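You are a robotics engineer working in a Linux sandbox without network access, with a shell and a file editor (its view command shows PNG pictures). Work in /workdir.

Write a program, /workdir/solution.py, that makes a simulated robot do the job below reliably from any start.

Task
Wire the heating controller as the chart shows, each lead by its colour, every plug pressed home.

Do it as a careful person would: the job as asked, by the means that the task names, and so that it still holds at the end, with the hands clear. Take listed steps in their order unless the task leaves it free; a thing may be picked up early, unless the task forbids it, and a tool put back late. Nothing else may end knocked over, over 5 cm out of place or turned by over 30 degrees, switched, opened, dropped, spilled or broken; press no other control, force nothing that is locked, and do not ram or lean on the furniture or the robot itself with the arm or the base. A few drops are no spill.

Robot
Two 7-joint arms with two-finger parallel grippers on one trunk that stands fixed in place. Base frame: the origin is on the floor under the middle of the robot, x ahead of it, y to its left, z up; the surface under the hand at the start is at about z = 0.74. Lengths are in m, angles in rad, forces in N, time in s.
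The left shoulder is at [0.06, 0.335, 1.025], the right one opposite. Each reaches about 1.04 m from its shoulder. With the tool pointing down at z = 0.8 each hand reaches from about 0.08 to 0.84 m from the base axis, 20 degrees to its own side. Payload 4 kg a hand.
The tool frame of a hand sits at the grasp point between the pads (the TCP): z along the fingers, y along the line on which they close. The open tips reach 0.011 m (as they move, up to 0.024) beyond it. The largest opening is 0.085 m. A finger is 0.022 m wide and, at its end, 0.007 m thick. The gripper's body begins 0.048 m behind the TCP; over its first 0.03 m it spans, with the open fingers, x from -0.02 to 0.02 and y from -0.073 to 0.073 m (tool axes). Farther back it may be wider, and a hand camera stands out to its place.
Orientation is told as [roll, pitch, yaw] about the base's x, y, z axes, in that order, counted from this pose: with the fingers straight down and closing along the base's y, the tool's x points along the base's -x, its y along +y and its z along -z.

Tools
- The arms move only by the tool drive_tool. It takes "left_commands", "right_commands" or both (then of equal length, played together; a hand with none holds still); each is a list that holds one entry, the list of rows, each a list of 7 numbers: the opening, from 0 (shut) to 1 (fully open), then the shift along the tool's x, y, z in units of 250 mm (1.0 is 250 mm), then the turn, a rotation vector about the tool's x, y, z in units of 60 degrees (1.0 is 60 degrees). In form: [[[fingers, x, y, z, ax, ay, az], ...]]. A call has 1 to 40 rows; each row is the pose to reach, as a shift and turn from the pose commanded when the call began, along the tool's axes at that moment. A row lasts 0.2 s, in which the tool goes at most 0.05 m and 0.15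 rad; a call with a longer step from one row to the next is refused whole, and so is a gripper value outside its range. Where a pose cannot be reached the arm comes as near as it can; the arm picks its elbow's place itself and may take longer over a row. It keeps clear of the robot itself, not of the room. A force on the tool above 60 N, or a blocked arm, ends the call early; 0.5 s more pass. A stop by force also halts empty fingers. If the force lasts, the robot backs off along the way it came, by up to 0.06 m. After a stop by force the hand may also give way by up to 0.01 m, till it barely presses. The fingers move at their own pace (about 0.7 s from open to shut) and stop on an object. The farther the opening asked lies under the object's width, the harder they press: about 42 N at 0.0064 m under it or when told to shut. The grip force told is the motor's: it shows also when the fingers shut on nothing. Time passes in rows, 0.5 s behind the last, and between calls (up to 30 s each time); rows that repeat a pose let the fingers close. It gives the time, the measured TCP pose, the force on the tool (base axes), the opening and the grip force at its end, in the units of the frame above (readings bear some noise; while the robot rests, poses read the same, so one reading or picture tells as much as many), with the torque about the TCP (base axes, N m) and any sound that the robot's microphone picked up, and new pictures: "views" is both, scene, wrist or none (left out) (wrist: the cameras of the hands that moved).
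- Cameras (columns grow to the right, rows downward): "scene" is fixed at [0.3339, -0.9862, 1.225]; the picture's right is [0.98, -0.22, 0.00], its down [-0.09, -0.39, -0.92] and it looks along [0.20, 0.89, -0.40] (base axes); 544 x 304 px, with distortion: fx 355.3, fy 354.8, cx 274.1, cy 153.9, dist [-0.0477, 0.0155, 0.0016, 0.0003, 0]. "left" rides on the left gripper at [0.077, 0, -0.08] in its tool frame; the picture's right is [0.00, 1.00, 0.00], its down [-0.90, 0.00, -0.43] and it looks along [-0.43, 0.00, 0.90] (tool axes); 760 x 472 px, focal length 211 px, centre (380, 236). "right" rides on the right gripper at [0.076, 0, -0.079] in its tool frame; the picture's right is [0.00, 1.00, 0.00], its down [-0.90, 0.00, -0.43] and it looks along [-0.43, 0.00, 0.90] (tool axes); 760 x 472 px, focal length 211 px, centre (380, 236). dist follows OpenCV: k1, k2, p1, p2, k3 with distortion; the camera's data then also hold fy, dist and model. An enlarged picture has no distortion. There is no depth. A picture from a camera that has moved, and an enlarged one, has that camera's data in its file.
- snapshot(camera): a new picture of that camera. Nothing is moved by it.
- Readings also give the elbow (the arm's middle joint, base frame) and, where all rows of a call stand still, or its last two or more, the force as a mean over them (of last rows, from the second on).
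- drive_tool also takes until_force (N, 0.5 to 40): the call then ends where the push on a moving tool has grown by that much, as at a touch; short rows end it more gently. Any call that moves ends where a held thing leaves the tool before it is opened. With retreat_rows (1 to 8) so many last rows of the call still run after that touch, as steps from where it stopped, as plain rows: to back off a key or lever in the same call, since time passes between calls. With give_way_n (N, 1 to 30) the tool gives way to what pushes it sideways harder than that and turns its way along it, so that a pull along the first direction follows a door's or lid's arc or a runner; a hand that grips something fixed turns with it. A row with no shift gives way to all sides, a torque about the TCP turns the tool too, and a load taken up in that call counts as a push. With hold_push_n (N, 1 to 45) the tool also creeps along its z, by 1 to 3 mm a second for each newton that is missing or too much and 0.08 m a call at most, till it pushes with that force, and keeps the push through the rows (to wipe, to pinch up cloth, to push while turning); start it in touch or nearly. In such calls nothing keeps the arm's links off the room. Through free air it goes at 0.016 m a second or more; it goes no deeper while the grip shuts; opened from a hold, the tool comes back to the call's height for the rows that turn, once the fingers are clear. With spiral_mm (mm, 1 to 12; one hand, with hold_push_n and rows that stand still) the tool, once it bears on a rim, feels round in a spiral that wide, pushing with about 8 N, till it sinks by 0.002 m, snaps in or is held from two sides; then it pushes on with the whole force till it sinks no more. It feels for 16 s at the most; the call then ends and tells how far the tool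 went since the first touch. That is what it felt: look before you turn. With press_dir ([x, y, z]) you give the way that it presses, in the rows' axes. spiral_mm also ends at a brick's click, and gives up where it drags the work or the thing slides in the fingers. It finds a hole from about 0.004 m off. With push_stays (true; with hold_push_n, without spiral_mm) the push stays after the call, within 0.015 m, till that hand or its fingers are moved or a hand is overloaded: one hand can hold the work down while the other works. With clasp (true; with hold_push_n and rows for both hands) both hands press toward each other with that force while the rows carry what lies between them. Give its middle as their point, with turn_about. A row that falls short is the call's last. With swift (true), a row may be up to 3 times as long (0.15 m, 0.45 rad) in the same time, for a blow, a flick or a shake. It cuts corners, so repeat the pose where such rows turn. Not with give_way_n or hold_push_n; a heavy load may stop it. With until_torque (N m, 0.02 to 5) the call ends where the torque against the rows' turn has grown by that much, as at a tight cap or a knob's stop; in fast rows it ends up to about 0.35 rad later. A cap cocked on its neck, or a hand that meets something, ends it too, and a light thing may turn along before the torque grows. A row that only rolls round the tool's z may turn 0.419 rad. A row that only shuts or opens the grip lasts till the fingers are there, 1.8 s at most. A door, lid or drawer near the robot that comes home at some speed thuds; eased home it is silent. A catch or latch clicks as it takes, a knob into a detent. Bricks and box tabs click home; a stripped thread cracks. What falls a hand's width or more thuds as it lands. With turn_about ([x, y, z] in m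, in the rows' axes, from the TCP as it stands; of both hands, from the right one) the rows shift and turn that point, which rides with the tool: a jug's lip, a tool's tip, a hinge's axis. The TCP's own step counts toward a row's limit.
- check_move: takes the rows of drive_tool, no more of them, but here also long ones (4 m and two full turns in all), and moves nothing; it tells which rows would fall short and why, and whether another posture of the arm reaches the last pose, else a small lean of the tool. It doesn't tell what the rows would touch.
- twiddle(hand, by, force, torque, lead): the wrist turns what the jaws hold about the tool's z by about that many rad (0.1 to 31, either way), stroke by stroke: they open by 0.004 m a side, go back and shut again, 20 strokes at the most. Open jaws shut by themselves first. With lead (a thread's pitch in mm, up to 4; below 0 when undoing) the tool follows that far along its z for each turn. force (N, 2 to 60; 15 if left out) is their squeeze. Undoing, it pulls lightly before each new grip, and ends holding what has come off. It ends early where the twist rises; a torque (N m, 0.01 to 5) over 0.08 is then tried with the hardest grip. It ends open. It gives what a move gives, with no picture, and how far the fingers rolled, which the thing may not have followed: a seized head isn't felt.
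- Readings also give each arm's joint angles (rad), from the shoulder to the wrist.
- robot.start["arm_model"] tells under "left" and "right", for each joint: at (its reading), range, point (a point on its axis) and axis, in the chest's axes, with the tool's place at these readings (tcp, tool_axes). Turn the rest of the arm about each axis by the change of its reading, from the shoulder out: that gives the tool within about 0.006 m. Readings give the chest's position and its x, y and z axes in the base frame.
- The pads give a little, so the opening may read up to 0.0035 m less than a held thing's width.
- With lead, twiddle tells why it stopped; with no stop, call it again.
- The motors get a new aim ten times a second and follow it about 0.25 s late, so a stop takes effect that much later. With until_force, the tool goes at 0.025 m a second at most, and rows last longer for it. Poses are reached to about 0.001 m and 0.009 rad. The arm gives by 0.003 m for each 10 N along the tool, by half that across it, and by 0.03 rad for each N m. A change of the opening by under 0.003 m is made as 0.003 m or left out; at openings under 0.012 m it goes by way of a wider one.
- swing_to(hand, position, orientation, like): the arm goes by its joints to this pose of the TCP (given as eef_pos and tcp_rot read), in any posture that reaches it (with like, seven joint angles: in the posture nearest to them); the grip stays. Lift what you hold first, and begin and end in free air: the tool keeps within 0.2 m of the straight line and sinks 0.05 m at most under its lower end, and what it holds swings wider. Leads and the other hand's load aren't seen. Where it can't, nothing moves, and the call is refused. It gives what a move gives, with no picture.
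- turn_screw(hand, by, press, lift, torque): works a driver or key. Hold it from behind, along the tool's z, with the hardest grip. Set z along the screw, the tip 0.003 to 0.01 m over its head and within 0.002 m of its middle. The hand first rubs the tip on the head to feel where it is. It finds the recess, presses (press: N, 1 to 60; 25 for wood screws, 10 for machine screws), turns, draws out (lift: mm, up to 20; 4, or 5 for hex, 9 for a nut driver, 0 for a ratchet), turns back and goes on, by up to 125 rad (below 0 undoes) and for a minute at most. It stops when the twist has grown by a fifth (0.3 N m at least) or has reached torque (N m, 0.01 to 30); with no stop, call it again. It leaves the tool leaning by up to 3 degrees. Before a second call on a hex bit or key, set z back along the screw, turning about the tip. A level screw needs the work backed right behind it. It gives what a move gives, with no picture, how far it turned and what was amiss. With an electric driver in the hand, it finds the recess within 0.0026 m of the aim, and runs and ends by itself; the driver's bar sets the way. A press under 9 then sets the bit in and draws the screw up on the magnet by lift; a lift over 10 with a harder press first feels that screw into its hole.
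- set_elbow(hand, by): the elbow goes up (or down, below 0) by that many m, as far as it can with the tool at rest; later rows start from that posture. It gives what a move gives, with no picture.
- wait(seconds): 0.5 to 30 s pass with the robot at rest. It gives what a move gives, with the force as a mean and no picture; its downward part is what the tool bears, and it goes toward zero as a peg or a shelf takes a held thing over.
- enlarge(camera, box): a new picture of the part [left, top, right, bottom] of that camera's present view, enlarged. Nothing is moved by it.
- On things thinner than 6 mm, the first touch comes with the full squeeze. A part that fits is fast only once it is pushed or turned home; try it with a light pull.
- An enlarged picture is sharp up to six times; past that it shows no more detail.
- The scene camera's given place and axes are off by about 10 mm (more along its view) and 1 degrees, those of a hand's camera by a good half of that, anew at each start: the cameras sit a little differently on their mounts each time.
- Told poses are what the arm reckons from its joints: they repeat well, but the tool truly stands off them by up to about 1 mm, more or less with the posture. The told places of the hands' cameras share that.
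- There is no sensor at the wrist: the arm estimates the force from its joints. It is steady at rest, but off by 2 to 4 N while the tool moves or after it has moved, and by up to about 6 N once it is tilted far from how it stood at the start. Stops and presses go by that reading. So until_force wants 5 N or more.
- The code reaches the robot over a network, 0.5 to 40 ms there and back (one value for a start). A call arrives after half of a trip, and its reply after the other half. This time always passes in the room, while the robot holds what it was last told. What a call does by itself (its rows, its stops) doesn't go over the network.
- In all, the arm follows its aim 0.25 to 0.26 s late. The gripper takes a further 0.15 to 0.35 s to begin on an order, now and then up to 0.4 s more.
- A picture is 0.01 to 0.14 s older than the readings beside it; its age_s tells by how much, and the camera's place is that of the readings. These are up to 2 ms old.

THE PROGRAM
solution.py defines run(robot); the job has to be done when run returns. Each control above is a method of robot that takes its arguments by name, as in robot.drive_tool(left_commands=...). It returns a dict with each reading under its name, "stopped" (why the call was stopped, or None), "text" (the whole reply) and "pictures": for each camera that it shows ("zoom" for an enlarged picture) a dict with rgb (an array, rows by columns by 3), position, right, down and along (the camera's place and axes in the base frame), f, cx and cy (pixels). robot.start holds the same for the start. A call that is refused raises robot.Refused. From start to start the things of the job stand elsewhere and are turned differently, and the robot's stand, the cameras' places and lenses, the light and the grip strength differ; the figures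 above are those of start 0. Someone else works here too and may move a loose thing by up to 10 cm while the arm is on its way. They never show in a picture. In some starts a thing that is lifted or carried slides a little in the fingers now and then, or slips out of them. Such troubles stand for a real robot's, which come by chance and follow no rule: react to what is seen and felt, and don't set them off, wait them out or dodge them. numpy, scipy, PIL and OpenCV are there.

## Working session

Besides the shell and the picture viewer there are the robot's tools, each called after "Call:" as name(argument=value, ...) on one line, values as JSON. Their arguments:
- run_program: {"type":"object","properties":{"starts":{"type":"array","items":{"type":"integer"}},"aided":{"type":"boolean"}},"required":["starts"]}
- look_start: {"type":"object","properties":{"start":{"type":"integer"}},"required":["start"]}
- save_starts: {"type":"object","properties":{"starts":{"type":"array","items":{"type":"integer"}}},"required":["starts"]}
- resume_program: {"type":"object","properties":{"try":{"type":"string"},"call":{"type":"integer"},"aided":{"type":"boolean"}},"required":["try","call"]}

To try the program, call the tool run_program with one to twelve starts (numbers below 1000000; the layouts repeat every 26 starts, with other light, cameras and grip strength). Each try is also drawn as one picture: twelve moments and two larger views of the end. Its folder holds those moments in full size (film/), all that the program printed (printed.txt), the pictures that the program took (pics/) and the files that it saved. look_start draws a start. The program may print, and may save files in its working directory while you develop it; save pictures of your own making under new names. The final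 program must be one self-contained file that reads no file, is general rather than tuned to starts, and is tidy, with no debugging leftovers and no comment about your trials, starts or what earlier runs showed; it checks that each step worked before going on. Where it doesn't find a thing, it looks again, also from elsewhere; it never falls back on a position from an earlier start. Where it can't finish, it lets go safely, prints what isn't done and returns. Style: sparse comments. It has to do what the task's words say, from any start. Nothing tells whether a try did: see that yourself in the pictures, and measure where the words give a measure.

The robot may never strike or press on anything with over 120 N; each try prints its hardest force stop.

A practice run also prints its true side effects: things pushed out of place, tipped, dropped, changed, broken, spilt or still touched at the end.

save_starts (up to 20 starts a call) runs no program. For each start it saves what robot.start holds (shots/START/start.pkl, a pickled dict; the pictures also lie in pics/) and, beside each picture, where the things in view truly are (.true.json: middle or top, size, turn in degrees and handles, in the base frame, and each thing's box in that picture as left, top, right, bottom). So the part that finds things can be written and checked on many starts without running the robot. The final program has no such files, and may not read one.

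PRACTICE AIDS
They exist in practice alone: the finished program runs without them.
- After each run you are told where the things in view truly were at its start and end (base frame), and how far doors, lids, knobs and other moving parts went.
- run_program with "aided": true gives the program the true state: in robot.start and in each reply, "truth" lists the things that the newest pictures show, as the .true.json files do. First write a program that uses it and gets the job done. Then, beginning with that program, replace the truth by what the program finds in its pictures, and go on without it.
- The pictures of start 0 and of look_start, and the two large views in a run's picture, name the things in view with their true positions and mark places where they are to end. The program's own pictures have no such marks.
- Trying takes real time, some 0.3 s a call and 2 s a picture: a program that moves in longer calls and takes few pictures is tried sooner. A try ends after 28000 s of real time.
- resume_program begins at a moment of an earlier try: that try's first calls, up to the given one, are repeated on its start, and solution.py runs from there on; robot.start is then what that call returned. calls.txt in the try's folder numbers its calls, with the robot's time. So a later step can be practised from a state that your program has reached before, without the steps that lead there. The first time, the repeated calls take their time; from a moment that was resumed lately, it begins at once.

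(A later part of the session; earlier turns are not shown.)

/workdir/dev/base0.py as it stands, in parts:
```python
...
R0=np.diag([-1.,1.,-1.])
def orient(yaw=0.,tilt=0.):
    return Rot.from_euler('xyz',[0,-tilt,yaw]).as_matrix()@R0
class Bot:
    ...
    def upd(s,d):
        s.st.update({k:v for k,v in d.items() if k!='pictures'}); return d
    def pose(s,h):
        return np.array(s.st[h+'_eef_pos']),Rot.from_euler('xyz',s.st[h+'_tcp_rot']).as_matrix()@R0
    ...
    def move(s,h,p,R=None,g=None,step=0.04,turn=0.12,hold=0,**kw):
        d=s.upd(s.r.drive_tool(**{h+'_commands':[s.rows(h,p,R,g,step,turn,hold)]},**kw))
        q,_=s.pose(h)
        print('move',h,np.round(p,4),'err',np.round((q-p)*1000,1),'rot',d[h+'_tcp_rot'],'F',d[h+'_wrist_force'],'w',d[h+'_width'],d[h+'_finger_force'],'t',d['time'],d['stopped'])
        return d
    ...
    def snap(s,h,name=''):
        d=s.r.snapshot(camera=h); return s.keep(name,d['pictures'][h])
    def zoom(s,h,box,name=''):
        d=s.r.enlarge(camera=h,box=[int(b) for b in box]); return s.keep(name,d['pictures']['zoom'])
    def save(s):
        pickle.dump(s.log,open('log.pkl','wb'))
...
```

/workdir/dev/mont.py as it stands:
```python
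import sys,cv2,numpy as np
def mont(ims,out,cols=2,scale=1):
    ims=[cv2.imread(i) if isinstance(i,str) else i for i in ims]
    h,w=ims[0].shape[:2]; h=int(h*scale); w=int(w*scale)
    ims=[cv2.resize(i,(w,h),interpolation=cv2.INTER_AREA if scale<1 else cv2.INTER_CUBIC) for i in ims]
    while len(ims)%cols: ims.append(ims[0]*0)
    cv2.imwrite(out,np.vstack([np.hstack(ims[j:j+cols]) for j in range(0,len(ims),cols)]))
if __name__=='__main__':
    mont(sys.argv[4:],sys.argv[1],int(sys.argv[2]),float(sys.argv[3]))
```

Call:
run_program(starts=[0], aided=true)

```text
start 0: the program ran to its end; ended at 129 s after 68 calls; force stops 0; side effects: none; picture: runs/006_start0/film.png
truly, at the start (base frame, m): red lead middle [0.4, 0.135, 0.743]; red lead plug middle [0.534, 0.108, 0.747], turned -119.0 degrees; red lead plug middle [0.496, 0.038, 0.747], turned -119.0 degrees; blue lead middle [0.393, 0.259, 0.743]; blue lead plug middle [0.53, 0.264, 0.747], turned -105.0 degrees; blue lead plug middle [0.51, 0.187, 0.747], turned -105.0 degrees; yellow lead middle [0.438, -0.127, 0.743]; yellow lead plug middle [0.521, -0.017, 0.747], turned -54.0 degrees; yellow lead plug middle [0.568, -0.082, 0.747], turned -54.0 degrees; green lead middle [0.477, -0.408, 0.745]; green lead plug middle [0.599, -0.349, 0.747], turned -82.0 degrees; green lead plug middle [0.61, -0.428, 0.747], turned -82.0 degrees; white lead middle [0.49, -0.238, 0.743]; white lead plug middle [0.6, -0.155, 0.747], turned -70.0 degrees; white lead plug middle [0.627, -0.23, 0.747], turned -70.0 degrees; black lead middle [0.356, -0.373, 0.742]
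truly, at the end (base frame, m): red lead middle [0.403, 0.134, 0.743]; red lead plug middle [0.539, 0.108, 0.747], turned -123.0 degrees; red lead plug middle [0.498, 0.038, 0.747], turned -119.0 degrees; blue lead middle [0.395, 0.254, 0.743]; blue lead plug middle [0.536, 0.266, 0.747], turned -104.0 degrees; blue lead plug middle [0.51, 0.187, 0.747], turned -104.0 degrees; yellow lead middle [0.438, -0.127, 0.743]; yellow lead plug middle [0.521, -0.017, 0.747], turned -54.0 degrees; yellow lead plug middle [0.568, -0.082, 0.747], turned -54.0 degrees; green lead middle [0.477, -0.408, 0.745]; green lead plug middle [0.599, -0.349, 0.747], turned -82.0 degrees; green lead plug middle [0.61, -0.428, 0.747], turned -82.0 degrees; white lead middle [0.49, -0.238, 0.743]; white lead plug middle [0.6, -0.155, 0.747], turned -70.0 degrees; white lead plug middle [0.627, -0.23, 0.747], turned -70.0 degrees; black lead middle [0.356, -0.373, 0.742]
left [0.531  0.2637 0.767 ] err [ 0.7 -0.6  1.1] rot [0.002, 0.002, -0.26] F [1.3, 0.7, 3.5] w 0.0152 41.6 t 78.0 None
shut [([0.53, 0.264, 0.748], -15.0, 90), ([0.51, 0.187, 0.747], -15.0, 90)]
move left [0.531  0.2637 0.817 ] err [-0.1  0.5 -1.1] rot [-0.002, -0.001, -0.267] F [2.9, 0.6, 0.5] w 0.0147 42.0 t 79.3 None
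up [([0.53, 0.265, 0.795], -15.0, 90), ([0.51, 0.187, 0.747], -15.0, 90)]
up5 [([0.53, 0.265, 0.795], -15.0, 90), ([0.51, 0.187, 0.747], -15.0, 90)]
move left [0.611  0.2637 0.817 ] err [-0.7  0.6 -0.2] rot [-0.003, 0.0, -0.258] F [-1.0, 0.8, -0.9] w 0.0147 42.1 t 86.7 None
fw [([0.609, 0.265, 0.796], -15.0, 90), ([0.51, 0.187, 0.747], -15.0, 90)]
up15 [([0.609, 0.265, 0.796], -15.0, 90), ([0.51, 0.187, 0.747], -15.0, 90)]
move left [0.531  0.2637 0.769 ] err [0.5 0.4 0.3] rot [-0.002, 0.0, -0.265] F [2.8, 1.1, 0.2] w 0.0147 42.1 t 98.9 None
move left [0.531  0.2637 0.769 ] err [ 0.3 -0.3 -0.5] rot [0.003, 0.002, -0.258] F [1.5, 0.8, 0.2] w 0.0255 0.0 t 100.5 None
move left [0.531  0.2637 0.807 ] err [-0.4  0.6  0.2] rot [0.003, -0.002, -0.26] F [1.3, -1.8, 2.0] w 0.0255 0.2 t 101.2 None
move left [0.5071 0.1878 0.803 ] err [-0.4 -0.6  0.1] rot [0.0, 0.002, -0.265] F [0.6, 0.1, 1.2] w 0.0255 0.1 t 102.7 None
move left [0.5071 0.1878 0.763 ] err [-0.5 -0.1  1.4] rot [0.0, 0.002, -0.267] F [-1.0, -0.1, 5.5] w 0.0255 0.0 t 104.2 None
move left [0.5071 0.1878 0.763 ] err [ 1.3 -0.6  1.5] rot [0.0, -0.002, -0.26] F [-1.7, -0.6, 9.8] w 0.0147 42.3 t 105.9 None
shut [([0.531, 0.264, 0.747], -20.0, 90), ([0.511, 0.187, 0.748], -15.0, 90)]
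move left [0.5071 0.1878 0.813 ] err [-0.7  0.6 -3.1] rot [0.0, 0.001, -0.26] F [0.1, -1.3, 1.2] w 0.0147 41.3 t 107.3 None
up [([0.531, 0.265, 0.747], -21.0, 90), ([0.509, 0.188, 0.793], -15.0, 90)]
up5 [([0.531, 0.265, 0.747], -21.0, 90), ([0.509, 0.188, 0.793], -15.0, 90)]
move left [0.5871 0.1878 0.813 ] err [-0.2  0.4 -0.5] rot [0.0, -0.005, -0.26] F [-0.3, -0.4, -0.2] w 0.0147 42.2 t 114.6 None
fw [([0.534, 0.265, 0.747], -26.0, 90), ([0.59, 0.188, 0.795], -15.0, 90)]
up15 [([0.534, 0.265, 0.747], -26.0, 90), ([0.589, 0.188, 0.795], -15.0, 90)]
move left [0.5071 0.1878 0.765 ] err [-0.6  0.   0.5] rot [0.0, 0.005, -0.26] F [2.5, -1.2, 0.5] w 0.0147 42.1 t 126.9 None
move left [0.5071 0.1878 0.765 ] err [ 0.4 -0.2  0.3] rot [0.0, -0.003, -0.26] F [2.0, 0.1, 0.6] w 0.0255 0.0 t 128.4 None
move left [0.5071 0.1878 0.803 ] err [0.4 0.4 0.4] rot [0.001, -0.002, -0.265] F [1.2, 0.9, 1.5] w 0.0255 0.0 t 129.1 None
```

```bash
cd /workdir; cat runs/006_start0/printed.txt
```

```text
move right [ 0.5  -0.35  0.95] err [-0.2  0.9  0.3] rot [0.0, -0.346, 0.0] F [0.6, -0.3, -0.5] w 0.0851 0.0 t 1.2 None
move left [0.6   0.19  0.772] err [0.  0.  0.2] rot [0.002, 0.0, -0.004] F [-0.5, 0.4, 1.6] w 0.0147 0.0 t 4.1 None
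move left [0.6  0.19 0.75] err [ 0.1  0.  14.8] rot [0.002, 0.002, -0.003] F [-1.6, -0.7, 2.4] w 0.0147 0.0 t 7.1 stopped in row 12 (left hand): the force on the tool changed by as much as was asked; the commanded pose now lies on the row's line, as far along as the tool got
move left [0.6   0.19  0.772] err [-0.5  0.  -0.2] rot [0.002, 0.002, 0.005] F [-0.1, -0.7, 1.0] w 0.0239 0.0 t 8.8 None
move left [0.6  0.19 0.75] err [ 0.   0.3 14.4] rot [0.0, 0.002, 0.005] F [-0.3, -1.5, 1.6] w 0.0239 0.1 t 11.5 stopped in row 11 (left hand): the force on the tool changed by as much as was asked; the commanded pose now lies on the row's line, as far along as the tool got
move left [0.6   0.19  0.772] err [-0.4 -0.1 -0.5] rot [-0.002, -0.007, -0.003] F [0.8, 0.5, 0.8] w 0.034 0.1 t 13.2 None
move left [0.6  0.19 0.75] err [ 0.   0.  13.7] rot [0.0, -0.005, -0.003] F [-0.5, 0.5, 2.4] w 0.034 0.1 t 16.1 stopped in row 12 (left hand): the force on the tool changed by as much as was asked; the commanded pose now lies on the row's line, as far along as the tool got
move left [0.6  0.19 0.8 ] err [-0.2  0.3 -0.8] rot [0.0, 0.003, 0.006] F [0.0, -0.5, 1.9] w 0.034 0.1 t 16.8 None
move left [0.5349 0.1075 0.803 ] err [ 0.2 -0.4  0.9] rot [-0.005, -0.002, -0.508] F [2.3, 0.1, 0.3] w 0.026 0.1 t 18.7 None
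move left [0.5349 0.1075 0.763 ] err [-0.3  0.2  1.3] rot [0.002, 0.002, -0.508] F [-0.7, 0.4, 5.0] w 0.026 0.1 t 20.2 None
move left [0.5349 0.1075 0.763 ] err [ 0.2 -0.5  1.5] rot [0.0, -0.003, -0.508] F [-1.9, 0.2, 7.7] w 0.0152 34.2 t 21.9 None
shut [([0.534, 0.108, 0.748], -30.0, 90), ([0.496, 0.038, 0.747], -29.0, 90)]
move left [0.5349 0.1075 0.813 ] err [-0.3  0.6 -2.6] rot [-0.002, 0.004, -0.501] F [-0.6, 1.5, -0.6] w 0.0152 34.8 t 23.3 None
up [([0.534, 0.109, 0.793], -29.0, 89), ([0.496, 0.038, 0.747], -29.0, 90)]
up5 [([0.534, 0.109, 0.793], -29.0, 89), ([0.496, 0.038, 0.747], -29.0, 90)]
move left [0.6149 0.1075 0.813 ] err [ 0.1 -0.4  0.1] rot [0.0, -0.004, -0.51] F [-0.4, 0.5, 1.0] w 0.0152 35.3 t 30.6 None
fw [([0.614, 0.108, 0.796], -29.0, 90), ([0.496, 0.038, 0.747], -29.0, 90)]
up15 [([0.614, 0.108, 0.796], -29.0, 90), ([0.496, 0.038, 0.747], -29.0, 90)]
move left [0.5349 0.1075 0.765 ] err [0.3 0.6 0.4] rot [0.004, 0.002, -0.506] F [2.6, -0.9, 0.6] w 0.0147 34.4 t 42.9 None
move left [0.5349 0.1075 0.765 ] err [-0.5 -0.5 -0.6] rot [0.003, 0.002, -0.508] F [1.9, -1.0, 1.3] w 0.026 0.6 t 44.4 None
move left [0.5349 0.1075 0.803 ] err [-0.1  0.8  0.3] rot [-0.005, -0.001, -0.506] F [0.3, -0.1, -0.8] w 0.026 0.1 t 45.1 None
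move left [0.4917 0.0404 0.8051] err [ 0.8 -0.8 -0.4] rot [0.0, -0.264, -0.505] F [0.0, 0.2, 2.3] w 0.026 0.0 t 46.6 None
move left [0.4917 0.0404 0.7651] err [-0.7  0.2  1.2] rot [0.0, -0.264, -0.505] F [0.0, 0.6, 4.9] w 0.0255 0.0 t 48.0 None
move left [0.4917 0.0404 0.7651] err [ 0.5 -0.6  1.5] rot [0.0, -0.262, -0.505] F [-1.8, 1.9, 7.8] w 0.0152 40.7 t 49.7 None
shut [([0.536, 0.108, 0.747], -36.0, 90), ([0.497, 0.038, 0.748], -29.0, 90)]
move left [0.4917 0.0404 0.8151] err [-0.2  1.  -2.6] rot [-0.002, -0.262, -0.505] F [-0.2, -0.5, 1.2] w 0.0152 41.5 t 51.0 None
up [([0.536, 0.108, 0.747], -36.0, 90), ([0.497, 0.039, 0.793], -29.0, 90)]
up5 [([0.536, 0.108, 0.747], -36.0, 90), ([0.497, 0.039, 0.793], -29.0, 90)]
move left [0.5717 0.0404 0.8151] err [ 0.3 -0.2 -0.7] rot [-0.002, -0.262, -0.505] F [-1.8, 1.0, 2.1] w 0.0147 40.4 t 58.3 None
fw [([0.538, 0.108, 0.747], -40.0, 90), ([0.577, 0.038, 0.795], -29.0, 90)]
up15 [([0.538, 0.108, 0.747], -40.0, 90), ([0.577, 0.038, 0.795], -29.0, 90)]
move left [0.4917 0.0404 0.7671] err [-0.9  0.4  0.8] rot [0.007, -0.258, -0.506] F [0.4, -3.2, 2.6] w 0.0147 41.1 t 70.6 None
move left [0.4917 0.0404 0.7671] err [ 0.7 -0.4 -0.4] rot [-0.002, -0.26, -0.513] F [0.3, -1.8, 2.5] w 0.0255 0.1 t 72.1 None
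move left [0.4917 0.0404 0.8051] err [-0.3  0.1  0. ] rot [-0.002, -0.262, -0.504] F [0.1, -1.4, 0.6] w 0.0255 0.0 t 72.8 None
move left [0.531  0.2637 0.807 ] err [-0.1 -0.3 -0.2] rot [0.002, 0.002, -0.26] F [-0.7, 0.8, 1.0] w 0.0255 0.0 t 75.0 None
move left [0.531  0.2637 0.767 ] err [-0.5  0.8  0.5] rot [0.002, -0.005, -0.26] F [2.2, -0.6, 2.4] w 0.0255 0.0 t 76.3 None
move left [0.531  0.2637 0.767 ] err [ 0.7 -0.6  1.1] rot [0.002, 0.002, -0.26] F [1.3, 0.7, 3.5] w 0.0152 41.6 t 78.0 None
shut [([0.53, 0.264, 0.748], -15.0, 90), ([0.51, 0.187, 0.747], -15.0, 90)]
move left [0.531  0.2637 0.817 ] err [-0.1  0.5 -1.1] rot [-0.002, -0.001, -0.267] F [2.9, 0.6, 0.5] w 0.0147 42.0 t 79.3 None
up [([0.53, 0.265, 0.795], -15.0, 90), ([0.51, 0.187, 0.747], -15.0, 90)]
up5 [([0.53, 0.265, 0.795], -15.0, 90), ([0.51, 0.187, 0.747], -15.0, 90)]
move left [0.611  0.2637 0.817 ] err [-0.7  0.6 -0.2] rot [-0.003, 0.0, -0.258] F [-1.0, 0.8, -0.9] w 0.0147 42.1 t 86.7 None
fw [([0.609, 0.265, 0.796], -15.0, 90), ([0.51, 0.187, 0.747], -15.0, 90)]
up15 [([0.609, 0.265, 0.796], -15.0, 90), ([0.51, 0.187, 0.747], -15.0, 90)]
move left [0.531  0.2637 0.769 ] err [0.5 0.4 0.3] rot [-0.002, 0.0, -0.265] F [2.8, 1.1, 0.2] w 0.0147 42.1 t 98.9 None
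move left [0.531  0.2637 0.769 ] err [ 0.3 -0.3 -0.5] rot [0.003, 0.002, -0.258] F [1.5, 0.8, 0.2] w 0.0255 0.0 t 100.5 None
move left [0.531  0.2637 0.807 ] err [-0.4  0.6  0.2] rot [0.003, -0.002, -0.26] F [1.3, -1.8, 2.0] w 0.0255 0.2 t 101.2 None
move left [0.5071 0.1878 0.803 ] err [-0.4 -0.6  0.1] rot [0.0, 0.002, -0.265] F [0.6, 0.1, 1.2] w 0.0255 0.1 t 102.7 None
move left [0.5071 0.1878 0.763 ] err [-0.5 -0.1  1.4] rot [0.0, 0.002, -0.267] F [-1.0, -0.1, 5.5] w 0.0255 0.0 t 104.2 None
move left [0.5071 0.1878 0.763 ] err [ 1.3 -0.6  1.5] rot [0.0, -0.002, -0.26] F [-1.7, -0.6, 9.8] w 0.0147 42.3 t 105.9 None
shut [([0.531, 0.264, 0.747], -20.0, 90), ([0.511, 0.187, 0.748], -15.0, 90)]
move left [0.5071 0.1878 0.813 ] err [-0.7  0.6 -3.1] rot [0.0, 0.001, -0.26] F [0.1, -1.3, 1.2] w 0.0147 41.3 t 107.3 None
up [([0.531, 0.265, 0.747], -21.0, 90), ([0.509, 0.188, 0.793], -15.0, 90)]
up5 [([0.531, 0.265, 0.747], -21.0, 90), ([0.509, 0.188, 0.793], -15.0, 90)]
move left [0.5871 0.1878 0.813 ] err [-0.2  0.4 -0.5] rot [0.0, -0.005, -0.26] F [-0.3, -0.4, -0.2] w 0.0147 42.2 t 114.6 None
fw [([0.534, 0.265, 0.747], -26.0, 90), ([0.59, 0.188, 0.795], -15.0, 90)]
up15 [([0.534, 0.265, 0.747], -26.0, 90), ([0.589, 0.188, 0.795], -15.0, 90)]
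move left [0.5071 0.1878 0.765 ] err [-0.6  0.   0.5] rot [0.0, 0.005, -0.26] F [2.5, -1.2, 0.5] w 0.0147 42.1 t 126.9 None
move left [0.5071 0.1878 0.765 ] err [ 0.4 -0.2  0.3] rot [0.0, -0.003, -0.26] F [2.0, 0.1, 0.6] w 0.0255 0.0 t 128.4 None
move left [0.5071 0.1878 0.803 ] err [0.4 0.4 0.4] rot [0.001, -0.002, -0.265] F [1.2, 0.9, 1.5] w 0.0255 0.0 t 129.1 None
```

```bash
cd /workdir; python3 -c "
import pickle,sys,cv2,numpy as np
sys.path.insert(0,'dev')
from base0 import *
np.set_printoptions(precision=2,suppress=True)
for f,h in(('runs/006_start0/log.pkl','left'),('runs/005_start0/log.pkl','right')):
  for n,c,s in pickle.load(open(f,'rb')):
    R=Rot.from_euler('xyz',s[h+'_tcp_rot']).as_matrix()@R0
    print(n,R.T@(c['position']-s[h+'_eef_pos'])*1000,R.T@c['along']*1000,R.T@c['right']*1000,c['position']*1000)
"
cat dev/base0.py > solution.py; cat >> solution.py <<'EOF'
def run(robot):
    b=Bot(robot); D=np.radians
    tilt=D(15); h='right'
    def tcp(body,yaw,clear=0.001):
        R=orient(yaw,tilt); tip=np.array(body)+[0,0,-0.0075+clear+0.011*np.sin(tilt)]
        return tip-0.0245*R[:,2],R
    def plugs(name):
        return [(t['centre'],t['yaw']+90,t['tilt']) for t in b.st['truth'] if t['name']==name+' lead plug']
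    def look(n):
        b.zoom(h,[317,235,443,313],n+'z'); print(n,plugs(col))
    b.move('left',[0.5,0.25,0.95],orient(0,D(20)))
    for col,c,yaw,S,F,clear in(('yellow',[.568,-.082],36,[0.6754,-0.2008,0.774],15,0.0),('white',[.6,-.155],20,[0.6754,-0.1668,0.774],25,0.0),('green',[.599,-.349],8,[0.6754,-0.335,0.774],35,0.001)):
        yaw=D(yaw); body=np.array(c+[.7475])+0.001*np.array([np.cos(yaw),np.sin(yaw),0])
        p,R=tcp(body,yaw,clear)
        b.move(h,p+[0,0,0.04],R,g=0.3,hold=2)
        b.move(h,p,R,step=0.02,hold=2)
        b.move(h,p,R,g=0,hold=5); look('shut')
        b.move(h,p+[0,0,0.05],R,step=0.02,hold=1); look('up')
        p,R=tcp(np.array(S)-[0.014+0.009+0.003,0,0],0,clear+0.0003)
        b.move(h,p+[-0.02,0,0.03],R,step=0.02,hold=1); look('front')
        b.move(h,p,R,step=0.02,hold=2); look('front2')
        d=b.upd(robot.drive_tool(**{h+'_commands':[[[0,0,0,0,0,0,0]]*10]},hold_push_n=F,press_dir=[float(x) for x in R.T@[1,0,0]]))
        print('\n'.join(l for l in d['text'].split('\n') if not l.startswith('left')),d['stopped'],list(d))
        look('in')
        d=b.upd(robot.drive_tool(**{h+'_commands':[[[0,0,0,0,0,0,0]]*3]}))
        print(d['right_eef_pos'],d['right_wrist_force'])
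        d=b.upd(robot.drive_tool(**{h+'_commands':[[[0.27,0,0,0,0,0,0]]*4]})); b.grip[h]=.27
        print(d['right_eef_pos'],d['right_wrist_force'])
        look('open')
        q,R=b.pose(h)
        b.move(h,q+[-0.01,0,0.06],R,step=0.02,hold=1); b.zoom(h,[317,150,443,228],'away');print(plugs(col))
    b.move(h,[0.55,-0.15,0.98],orient(0,0),g=1); b.snap(h,'high')
    b.save()
EOF
```

```text
shutz [ 77.35   1.21 -80.43] [-429.96   -0.27  902.89] [ -1.01 999.97  -0.2 ] [467.9 145.8 844.7]
upz [ 77.03   1.05 -80.39] [-429.8     0.55  902.99] [  -0.54 1000.06   -1.  ] [467.9 146.  891.1]
up5z [ 77.12   1.   -80.39] [-430.06    0.69  902.89] [  -0.67 1000.02   -1.1 ] [467.9 146.  891. ]
fwz [ 77.12   0.8  -80.21] [-429.76   -0.04  902.93] [ -0.04 999.97   0.1 ] [547.8 145.6 893. ]
up15z [ 77.12   0.63 -80.11] [-429.95    1.64  902.83] [   0.1  1000.01   -1.6 ] [547.7 145.7 893.2]
shutz [ 77.1    1.25 -80.41] [-430.07    0.23  902.8 ] [  -0.81 1000.05   -0.51] [409.4  87.  824.3]
upz [ 76.84   0.65 -80.45] [-429.4     1.39  903.14] [  -0.07 1000.03   -1.46] [408.7  88.1 870.3]
up5z [ 76.82   0.65 -80.55] [-429.3     1.12  903.22] [  -0.42 1000.     -1.37] [408.6  88.  870.1]
fwz [ 76.9    0.65 -80.26] [-429.16    1.74  903.28] [   0.34 1000.01   -1.68] [489.2  86.9 872. ]
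up15z [ 76.87   0.56 -80.15] [-429.27    1.79  903.21] [   0.31 1000.01   -1.77] [489.1  86.9 872.1]
shutz [ 77.12   1.21 -80.34] [-429.59   -0.28  903.04] [  -1.15 1000.01   -0.1 ] [457.6 283.9 848.6]
upz [ 76.97   1.05 -80.18] [-430.11   -0.25  902.83] [ -0.9  999.97  -0.2 ] [456.9 285.7 896. ]
up5z [ 77.09   1.12 -80.08] [-430.44    0.05  902.63] [  -1.  1000.    -0.5] [456.8 285.6 896. ]
fwz [ 77.01   1.16 -80.1 ] [-429.32   -0.46  903.11] [  -1.6  1000.01   -0.3 ] [536.2 285.3 896.9]
up15z [ 77.03   1.25 -80.1 ] [-429.46   -0.62  903.01] [  -1.29 1000.03    0.1 ] [536.1 285.4 897.1]
shutz [ 76.96   0.9  -80.25] [-428.87   -0.39  903.36] [  -1.57 1000.01   -0.4 ] [434.1 207.9 844.6]
upz [ 76.89   0.88 -80.52] [-429.72    0.77  902.97] [  -0.43 1000.02   -1.  ] [432.4 209.  890.5]
up5z [ 76.86   0.79 -80.42] [-430.13    0.77  902.77] [ -0.23 999.97  -0.9 ] [432.5 208.9 890.6]
fwz [ 76.68   1.12 -80.38] [-429.49   -0.44  903.06] [  -0.84 1000.03    0.1 ] [512.7 209.1 892.5]
up15z [ 76.8    1.03 -80.39] [-429.57    1.07  903.06] [ -0.65 999.97  -1.6 ] [512.6 209.1 892.6]
over [ 75.63  -0.24 -78.47] [-431.14    1.41  902.37] [  -0.34 1000.06   -1.63] [ 488.  -139.8  863.6]
overz [ 75.63  -0.24 -78.47] [-431.14    1.41  902.37] [  -0.34 1000.06   -1.63] [ 488.  -139.8  863.6]
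down [ 75.84  -0.48 -78.33] [-430.97    0.26  902.43] [ -1.45 999.99  -0.99] [ 488.4 -140.2  824.7]
downz [ 75.84  -0.48 -78.33] [-430.99    0.26  902.33] [ -1.45 999.99  -0.99] [ 488.4 -140.2  824.7]
shut [ 75.81  -0.48 -78.42] [-430.97    0.26  902.43] [ -1.42 999.99  -0.9 ] [ 488.4 -140.2  824.8]
shutz [ 75.81  -0.48 -78.42] [-430.97    0.26  902.43] [ -1.42 999.99  -0.9 ] [ 488.4 -140.2  824.8]
up [ 75.71  -0.19 -78.66] [-430.55    0.33  902.59] [ -1.06 999.92  -0.93] [ 489.1 -141.2  873.3]
upz [ 75.71  -0.19 -78.66] [-430.55    0.33  902.59] [ -1.04 999.92  -0.83] [ 489.1 -141.2  873.3]
front [ 76.04   0.17 -78.29] [-429.96    0.19  902.89] [  -0.32 1000.     -0.4 ] [ 527.3 -201.   881. ]
frontz [ 76.04   0.17 -78.29] [-429.98    0.29  902.79] [  -0.1  1000.     -0.35] [ 527.3 -201.   881. ]
front2 [ 75.83  -0.06 -78.21] [-429.92    1.11  902.87] [  -0.82 1000.     -1.57] [ 547.7 -200.7  850.2]
front2z [ 75.8   -0.06 -78.31] [-429.92    1.11  902.87] [  -0.84 1000.     -1.67] [ 547.7 -200.7  850.3]
in [ 75.47  -0.09 -78.51] [-429.83   -0.07  902.89] [  -0.91 1000.05   -0.27] [ 558.6 -200.2  851.7]
inz [ 75.47  -0.09 -78.51] [-429.83   -0.07  902.89] [  -0.91 1000.05   -0.27] [ 558.6 -200.2  851.7]
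open [ 76.16   0.21 -78.35] [-431.15    0.41  902.29] [  -1.21 1000.     -1.01] [ 564.1 -197.6  850.9]
openz [ 76.16   0.21 -78.35] [-431.15    0.41  902.29] [  -1.21 1000.     -1.01] [ 564.1 -197.6  850.9]
away [ 75.58  -0.03 -78.47] [-429.81    0.59  902.9 ] [  -1.89 1000.     -1.49] [ 557.6 -201.7  910.3]
awayz [ 75.58  -0.03 -78.47] [-429.91    0.59  902.93] [  -1.89 1000.     -1.49] [ 557.6 -201.7  910.3]
high [ 75.76   0.3  -78.55] [-430.21    1.4   902.74] [  -0.3 1000.    -1.7] [ 474.9 -150.1 1058.4]
highz [ 75.76   0.3  -78.55] [-429.91    1.4   902.84] [  -0.2 1000.    -1.7] [ 474.9 -150.1 1058.4]
```

Call:
run_program(starts=[0], aided=true)

```text
start 0: the program ran to its end; ended at 54 s after 54 calls; force stops 0; side effects: none; picture: runs/007_start0/film.png
truly, at the start (base frame, m): red lead middle [0.4, 0.135, 0.743]; red lead plug middle [0.534, 0.108, 0.747], turned -119.0 degrees; red lead plug middle [0.496, 0.038, 0.747], turned -119.0 degrees; blue lead middle [0.393, 0.259, 0.743]; blue lead plug middle [0.53, 0.264, 0.747], turned -105.0 degrees; blue lead plug middle [0.51, 0.187, 0.747], turned -105.0 degrees; yellow lead middle [0.438, -0.127, 0.743]; yellow lead plug middle [0.521, -0.017, 0.747], turned -54.0 degrees; yellow lead plug middle [0.568, -0.082, 0.747], turned -54.0 degrees; green lead middle [0.477, -0.408, 0.745]; green lead plug middle [0.599, -0.349, 0.747], turned -82.0 degrees; green lead plug middle [0.61, -0.428, 0.747], turned -82.0 degrees; white lead middle [0.49, -0.238, 0.743]; white lead plug middle [0.6, -0.155, 0.747], turned -70.0 degrees; white lead plug middle [0.627, -0.23, 0.747], turned -70.0 degrees; black lead middle [0.356, -0.373, 0.742]
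truly, at the end (base frame, m): red lead middle [0.4, 0.135, 0.743]; red lead plug middle [0.534, 0.108, 0.747], turned -119.0 degrees; red lead plug middle [0.496, 0.038, 0.747], turned -119.0 degrees; blue lead middle [0.393, 0.259, 0.743]; blue lead plug middle [0.53, 0.264, 0.747], turned -105.0 degrees; blue lead plug middle [0.51, 0.187, 0.747], turned -105.0 degrees; yellow lead middle [0.485, -0.167, 0.75]; yellow lead plug middle [0.521, -0.017, 0.747], turned -49.0 degrees; yellow lead plug middle [0.66, -0.201, 0.773], turned -90.0 degrees; green lead middle [0.51, -0.395, 0.753]; green lead plug middle [0.661, -0.335, 0.774], turned -90.0 degrees; green lead plug middle [0.61, -0.428, 0.747], turned -80.0 degrees; white lead middle [0.518, -0.222, 0.749]; white lead plug middle [0.661, -0.167, 0.774], turned -90.0 degrees; white lead plug middle [0.628, -0.23, 0.747], turned -69.0 degrees; black lead middle [0.356, -0.373, 0.742]
err [ 0.2 -0.1 -0. ] rot [-0.003, -0.262, 0.141] F [1.9, -2.2, -1.4] w 0.0255 0.0 t 38.4 None
move right [ 0.5937 -0.3497  0.7675] err [ 0.3 -0.1  0.3] rot [0.009, -0.258, 0.14] F [2.3, -1.3, -1.9] w 0.0147 41.7 t 40.1 None
shut [([0.599, -0.349, 0.747], 8.0, 90), ([0.61, -0.428, 0.747], 8.0, 90)]
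move right [ 0.5937 -0.3497  0.8175] err [-0.5 -0.3 -0.3] rot [-0.003, -0.262, 0.141] F [0.0, -0.8, 0.6] w 0.0147 42.0 t 41.5 None
up [([0.598, -0.349, 0.797], 8.0, 90), ([0.61, -0.428, 0.747], 8.0, 90)]
move right [ 0.6231 -0.335   0.8243] err [0.1 0.  0.3] rot [0.0, -0.264, 0.0] F [-1.2, 0.1, -1.3] w 0.0147 42.1 t 42.6 None
front [([0.628, -0.335, 0.804], 0.0, 90), ([0.61, -0.428, 0.747], 8.0, 90)]
move right [ 0.6431 -0.335   0.7943] err [-0.2  0.6 -0.6] rot [0.0, -0.264, 0.0] F [1.3, -0.5, 0.1] w 0.0147 41.6 t 43.9 None
front2 [([0.648, -0.334, 0.774], 0.0, 90), ([0.61, -0.428, 0.747], 8.0, 90)]
time: 46.5
right_eef_pos: [0.6564, -0.3352, 0.7947]
right_tcp_rot: [-0.005, -0.234, 0.002]
right_wrist_force: [-34.5, -2.4, 11.7]
right_mean force: [-23.73, -1.93, 8.19]
right_ft_torque: [0.07, 0.57, 0.09]
right_width: 0.0147
right_finger_force: 42.1
right_joint angles: [-0.464, 0.995, -0.848, 1.527, 1.025, 0.833, 2.409]
right_elbow: [0.3701, -0.4938, 1.2581]
right joints allow a turn about the tool's z of: [6.283, -0.698]
chest position: [-0.001, 0.0001, 1.0247]
chest axes: [[1.0, 0.0, 0.0011], [0.0, 1.0, -0.0001], [-0.0011, 0.0001, 1.0]]
heard: snap None ['stopped', 'text', 'time', 'left_eef_pos', 'left_tcp_rot', 'left_wrist_force', 'left_mean force', 'left_ft_torque', 'left_width', 'left_finger_force', 'left_joint angles', 'left_elbow', 'right_eef_pos', 'right_tcp_rot', 'right_wrist_force', 'right_mean force', 'right_ft_torque', 'right_width', 'right_finger_force', 'right_joint angles', 'right_elbow', "right joints allow a turn about the tool's z of", 'chest position', 'chest axes', 'heard', 'truth', 'pictures']
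in [([0.661, -0.335, 0.774], 0.0, 89), ([0.61, -0.428, 0.747], 10.0, 90)]
[0.6564, -0.3352, 0.7947] [-34.6, -2.5, 11.6]
[0.6563, -0.3352, 0.7947] [0.9, -1.1, 0.0]
open [([0.661, -0.335, 0.774], 0.0, 89), ([0.61, -0.428, 0.747], 10.0, 90)]
move right [ 0.6463 -0.3352  0.8547] err [16.7  0.  -0.9] rot [-0.004, -0.262, 0.002] F [1.5, -0.6, -2.8] w 0.0228 0.1 t 51.7 None
[([0.661, -0.335, 0.774], 0.0, 89), ([0.61, -0.428, 0.747], 10.0, 90)]
move right [ 0.55 -0.15  0.98] err [-0.2 -0.6  0.6] rot [0.003, 0.0, -0.005] F [1.7, -0.2, -2.0] w 0.0851 0.0 t 53.7 None
```

```bash
cd /workdir; grep -v -e chest -e joint -e elbow runs/007_start0/printed.txt | cut -c1-400
```

```text
move left [0.5  0.25 0.95] err [ 0.  -0.8  0.2] rot [-0.003, -0.349, 0.002] F [0.4, -1.5, 1.3] w 0.0851 0.2 t 1.4 None
move right [ 0.5637 -0.0851  0.8065] err [ 0.   0.5 -0.2] rot [0.003, -0.262, 0.632] F [2.5, -2.5, -0.7] w 0.0253 0.1 t 3.9 None
move right [ 0.5637 -0.0851  0.7665] err [-0.7 -0.5 -0.2] rot [-0.004, -0.265, 0.623] F [0.9, -2.6, 1.1] w 0.0253 0.0 t 5.2 None
move right [ 0.5637 -0.0851  0.7665] err [1.  0.  0.3] rot [0.004, -0.26, 0.63] F [0.5, -1.5, 1.2] w 0.0147 42.0 t 6.9 None
shut [([0.521, -0.017, 0.747], 36.0, 90), ([0.568, -0.082, 0.748], 36.0, 90)]
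move right [ 0.5637 -0.0851  0.8165] err [-0.3  0.4  0.2] rot [0.004, -0.26, 0.63] F [1.2, -0.5, -1.6] w 0.0147 41.8 t 8.3 None
up [([0.521, -0.017, 0.747], 36.0, 90), ([0.567, -0.082, 0.797], 36.0, 92)]
move right [ 0.6231 -0.2008  0.8233] err [ 0.  -0.8  1.1] rot [-0.007, -0.269, 0.0] F [0.6, 0.9, -1.9] w 0.0147 41.7 t 10.4 None
front [([0.521, -0.017, 0.747], 36.0, 90), ([0.627, -0.202, 0.805], 0.0, 93)]
move right [ 0.6431 -0.2008  0.7933] err [-0.7  0.3 -0.4] rot [0.002, -0.262, 0.0] F [2.1, -0.7, -1.2] w 0.0147 41.8 t 11.8 None
front2 [([0.521, -0.017, 0.747], 36.0, 90), ([0.647, -0.2, 0.773], 0.0, 93)]
time: 14.3
right_eef_pos: [0.6565, -0.2011, 0.7931]
right_tcp_rot: [-0.002, -0.251, 0.0]
right_wrist_force: [-10.7, -4.5, 2.3]
right_mean force: [-9.84, -3.27, 2.05]
right_ft_torque: [0.24, 0.46, -0.03]
right_width: 0.0147
right_finger_force: 41.8
in [([0.521, -0.017, 0.747], 37.0, 90), ([0.66, -0.201, 0.773], 0.0, 92)]
[0.6565, -0.2011, 0.7931] [-10.6, -4.5, 2.2]
[0.6565, -0.2012, 0.7931] [0.6, -1.9, -1.7]
open [([0.521, -0.017, 0.747], 37.0, 90), ([0.66, -0.201, 0.773], 0.0, 92)]
move right [ 0.6465 -0.2012  0.8531] err [4.4 1.  0.5] rot [-0.004, -0.258, 0.0] F [1.9, 1.3, -1.8] w 0.0228 0.0 t 19.1 None
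[([0.521, -0.017, 0.747], 37.0, 90), ([0.66, -0.201, 0.773], 0.0, 92)]
move right [ 0.595  -0.1568  0.8065] err [-0.1  0.1 -0.3] rot [0.007, -0.265, 0.351] F [1.7, 0.0, -2.1] w 0.0255 0.0 t 20.7 None
move right [ 0.595  -0.1568  0.7665] err [ 0.   0.3 -0.2] rot [-0.001, -0.262, 0.344] F [1.0, -1.6, 2.1] w 0.0255 0.1 t 22.0 None
move right [ 0.595  -0.1568  0.7665] err [-0.3 -0.8 -0. ] rot [-0.002, -0.262, 0.352] F [1.1, -1.2, 2.3] w 0.0152 41.9 t 23.7 None
shut [([0.6, -0.156, 0.748], 21.0, 90), ([0.627, -0.23, 0.747], 20.0, 90)]
move right [ 0.595  -0.1568  0.8165] err [ 0.4  0.  -0.7] rot [-0.002, -0.262, 0.351] F [3.0, -0.3, -0.6] w 0.0152 42.0 t 25.1 None
up [([0.6, -0.155, 0.797], 21.0, 90), ([0.627, -0.23, 0.747], 20.0, 90)]
move right [ 0.6231 -0.1668  0.8233] err [0.4 0.5 0.1] rot [0.002, -0.262, 0.002] F [0.1, -1.5, -1.3] w 0.0152 42.1 t 26.4 None
front [([0.629, -0.166, 0.805], 1.0, 90), ([0.627, -0.23, 0.747], 20.0, 90)]
move right [ 0.6431 -0.1668  0.7933] err [-0.3 -0.5  0.3] rot [0.002, -0.262, -0.007] F [1.7, -0.9, 0.9] w 0.0152 41.6 t 27.8 None
front2 [([0.648, -0.167, 0.775], 0.0, 90), ([0.627, -0.23, 0.747], 21.0, 90)]
time: 30.3
right_eef_pos: [0.6559, -0.1672, 0.7933]
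right_tcp_rot: [-0.003, -0.244, -0.004]
right_wrist_force: [-25.0, -5.3, 7.5]
right_mean force: [-17.55, -3.98, 5.22]
right_ft_torque: [0.06, 0.21, -0.02]
right_width: 0.0152
right_finger_force: 41.6
in [([0.661, -0.167, 0.774], 0.0, 89), ([0.628, -0.23, 0.747], 21.0, 90)]
[0.6559, -0.1672, 0.7933] [-25.0, -5.3, 7.4]
[0.6563, -0.1675, 0.7928] [1.0, -2.0, -0.6]
open [([0.661, -0.167, 0.774], 0.0, 89), ([0.628, -0.23, 0.747], 21.0, 90)]
move right [ 0.6463 -0.1675  0.8528] err [11.3 -0.3  1. ] rot [0.002, -0.26, -0.002] F [1.4, -1.6, -3.0] w 0.0228 0.1 t 35.1 None
[([0.661, -0.167, 0.774], 0.0, 89), ([0.628, -0.23, 0.747], 21.0, 90)]
move right [ 0.5937 -0.3497  0.8075] err [-1.1  0.6 -0.2] rot [-0.003, -0.264, 0.133] F [1.4, -1.4, 0.2] w 0.0255 0.1 t 37.1 None
move right [ 0.5937 -0.3497  0.7675] err [ 0.2 -0.1 -0. ] rot [-0.003, -0.262, 0.141] F [1.9, -2.2, -1.4] w 0.0255 0.0 t 38.4 None
move right [ 0.5937 -0.3497  0.7675] err [ 0.3 -0.1  0.3] rot [0.009, -0.258, 0.14] F [2.3, -1.3, -1.9] w 0.0147 41.7 t 40.1 None
shut [([0.599, -0.349, 0.747], 8.0, 90), ([0.61, -0.428, 0.747], 8.0, 90)]
move right [ 0.5937 -0.3497  0.8175] err [-0.5 -0.3 -0.3] rot [-0.003, -0.262, 0.141] F [0.0, -0.8, 0.6] w 0.0147 42.0 t 41.5 None
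up [([0.598, -0.349, 0.797], 8.0, 90), ([0.61, -0.428, 0.747], 8.0, 90)]
move right [ 0.6231 -0.335   0.8243] err [0.1 0.  0.3] rot [0.0, -0.264, 0.0] F [-1.2, 0.1, -1.3] w 0.0147 42.1 t 42.6 None
front [([0.628, -0.335, 0.804], 0.0, 90), ([0.61, -0.428, 0.747], 8.0, 90)]
move right [ 0.6431 -0.335   0.7943] err [-0.2  0.6 -0.6] rot [0.0, -0.264, 0.0] F [1.3, -0.5, 0.1] w 0.0147 41.6 t 43.9 None
front2 [([0.648, -0.334, 0.774], 0.0, 90), ([0.61, -0.428, 0.747], 8.0, 90)]
time: 46.5
right_eef_pos: [0.6564, -0.3352, 0.7947]
right_tcp_rot: [-0.005, -0.234, 0.002]
right_wrist_force: [-34.5, -2.4, 11.7]
right_mean force: [-23.73, -1.93, 8.19]
right_ft_torque: [0.07, 0.57, 0.09]
right_width: 0.0147
right_finger_force: 42.1
in [([0.661, -0.335, 0.774], 0.0, 89), ([0.61, -0.428, 0.747], 10.0, 90)]
[0.6564, -0.3352, 0.7947] [-34.6, -2.5, 11.6]
[0.6563, -0.3352, 0.7947] [0.9, -1.1, 0.0]
open [([0.661, -0.335, 0.774], 0.0, 89), ([0.61, -0.428, 0.747], 10.0, 90)]
move right [ 0.6463 -0.3352  0.8547] err [16.7  0.  -0.9] rot [-0.004, -0.262, 0.002] F [1.5, -0.6, -2.8] w 0.0228 0.1 t 51.7 None
[([0.661, -0.335, 0.774], 0.0, 89), ([0.61, -0.428, 0.747], 10.0, 90)]
move right [ 0.55 -0.15  0.98] err [-0.2 -0.6  0.6] rot [0.003, 0.0, -0.005] F [1.7, -0.2, -2.0] w 0.0851 0.0 t 53.7 None
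```

```bash
cd /workdir; grep -n heard runs/007_start0/printed.txt | cut -c1-60; python3 -c "
import pickle,sys,cv2
sys.path.insert(0,'dev')
from mont import mont
L=pickle.load(open('runs/007_start0/log.pkl','rb'))
ims=[p['rgb'][::-1,::-1,::-1] for n,p,s in L if n in('shutz','front2z','inz','away')]
mont(ims,'tmp/a.png',4,.6)
"
```

```text
25:heard: snap None ['stopped', 'text', 'time', 'left_eef_po
55:heard: snap None ['stopped', 'text', 'time', 'left_eef_po
85:heard: snap None ['stopped', 'text', 'time', 'left_eef_po
```

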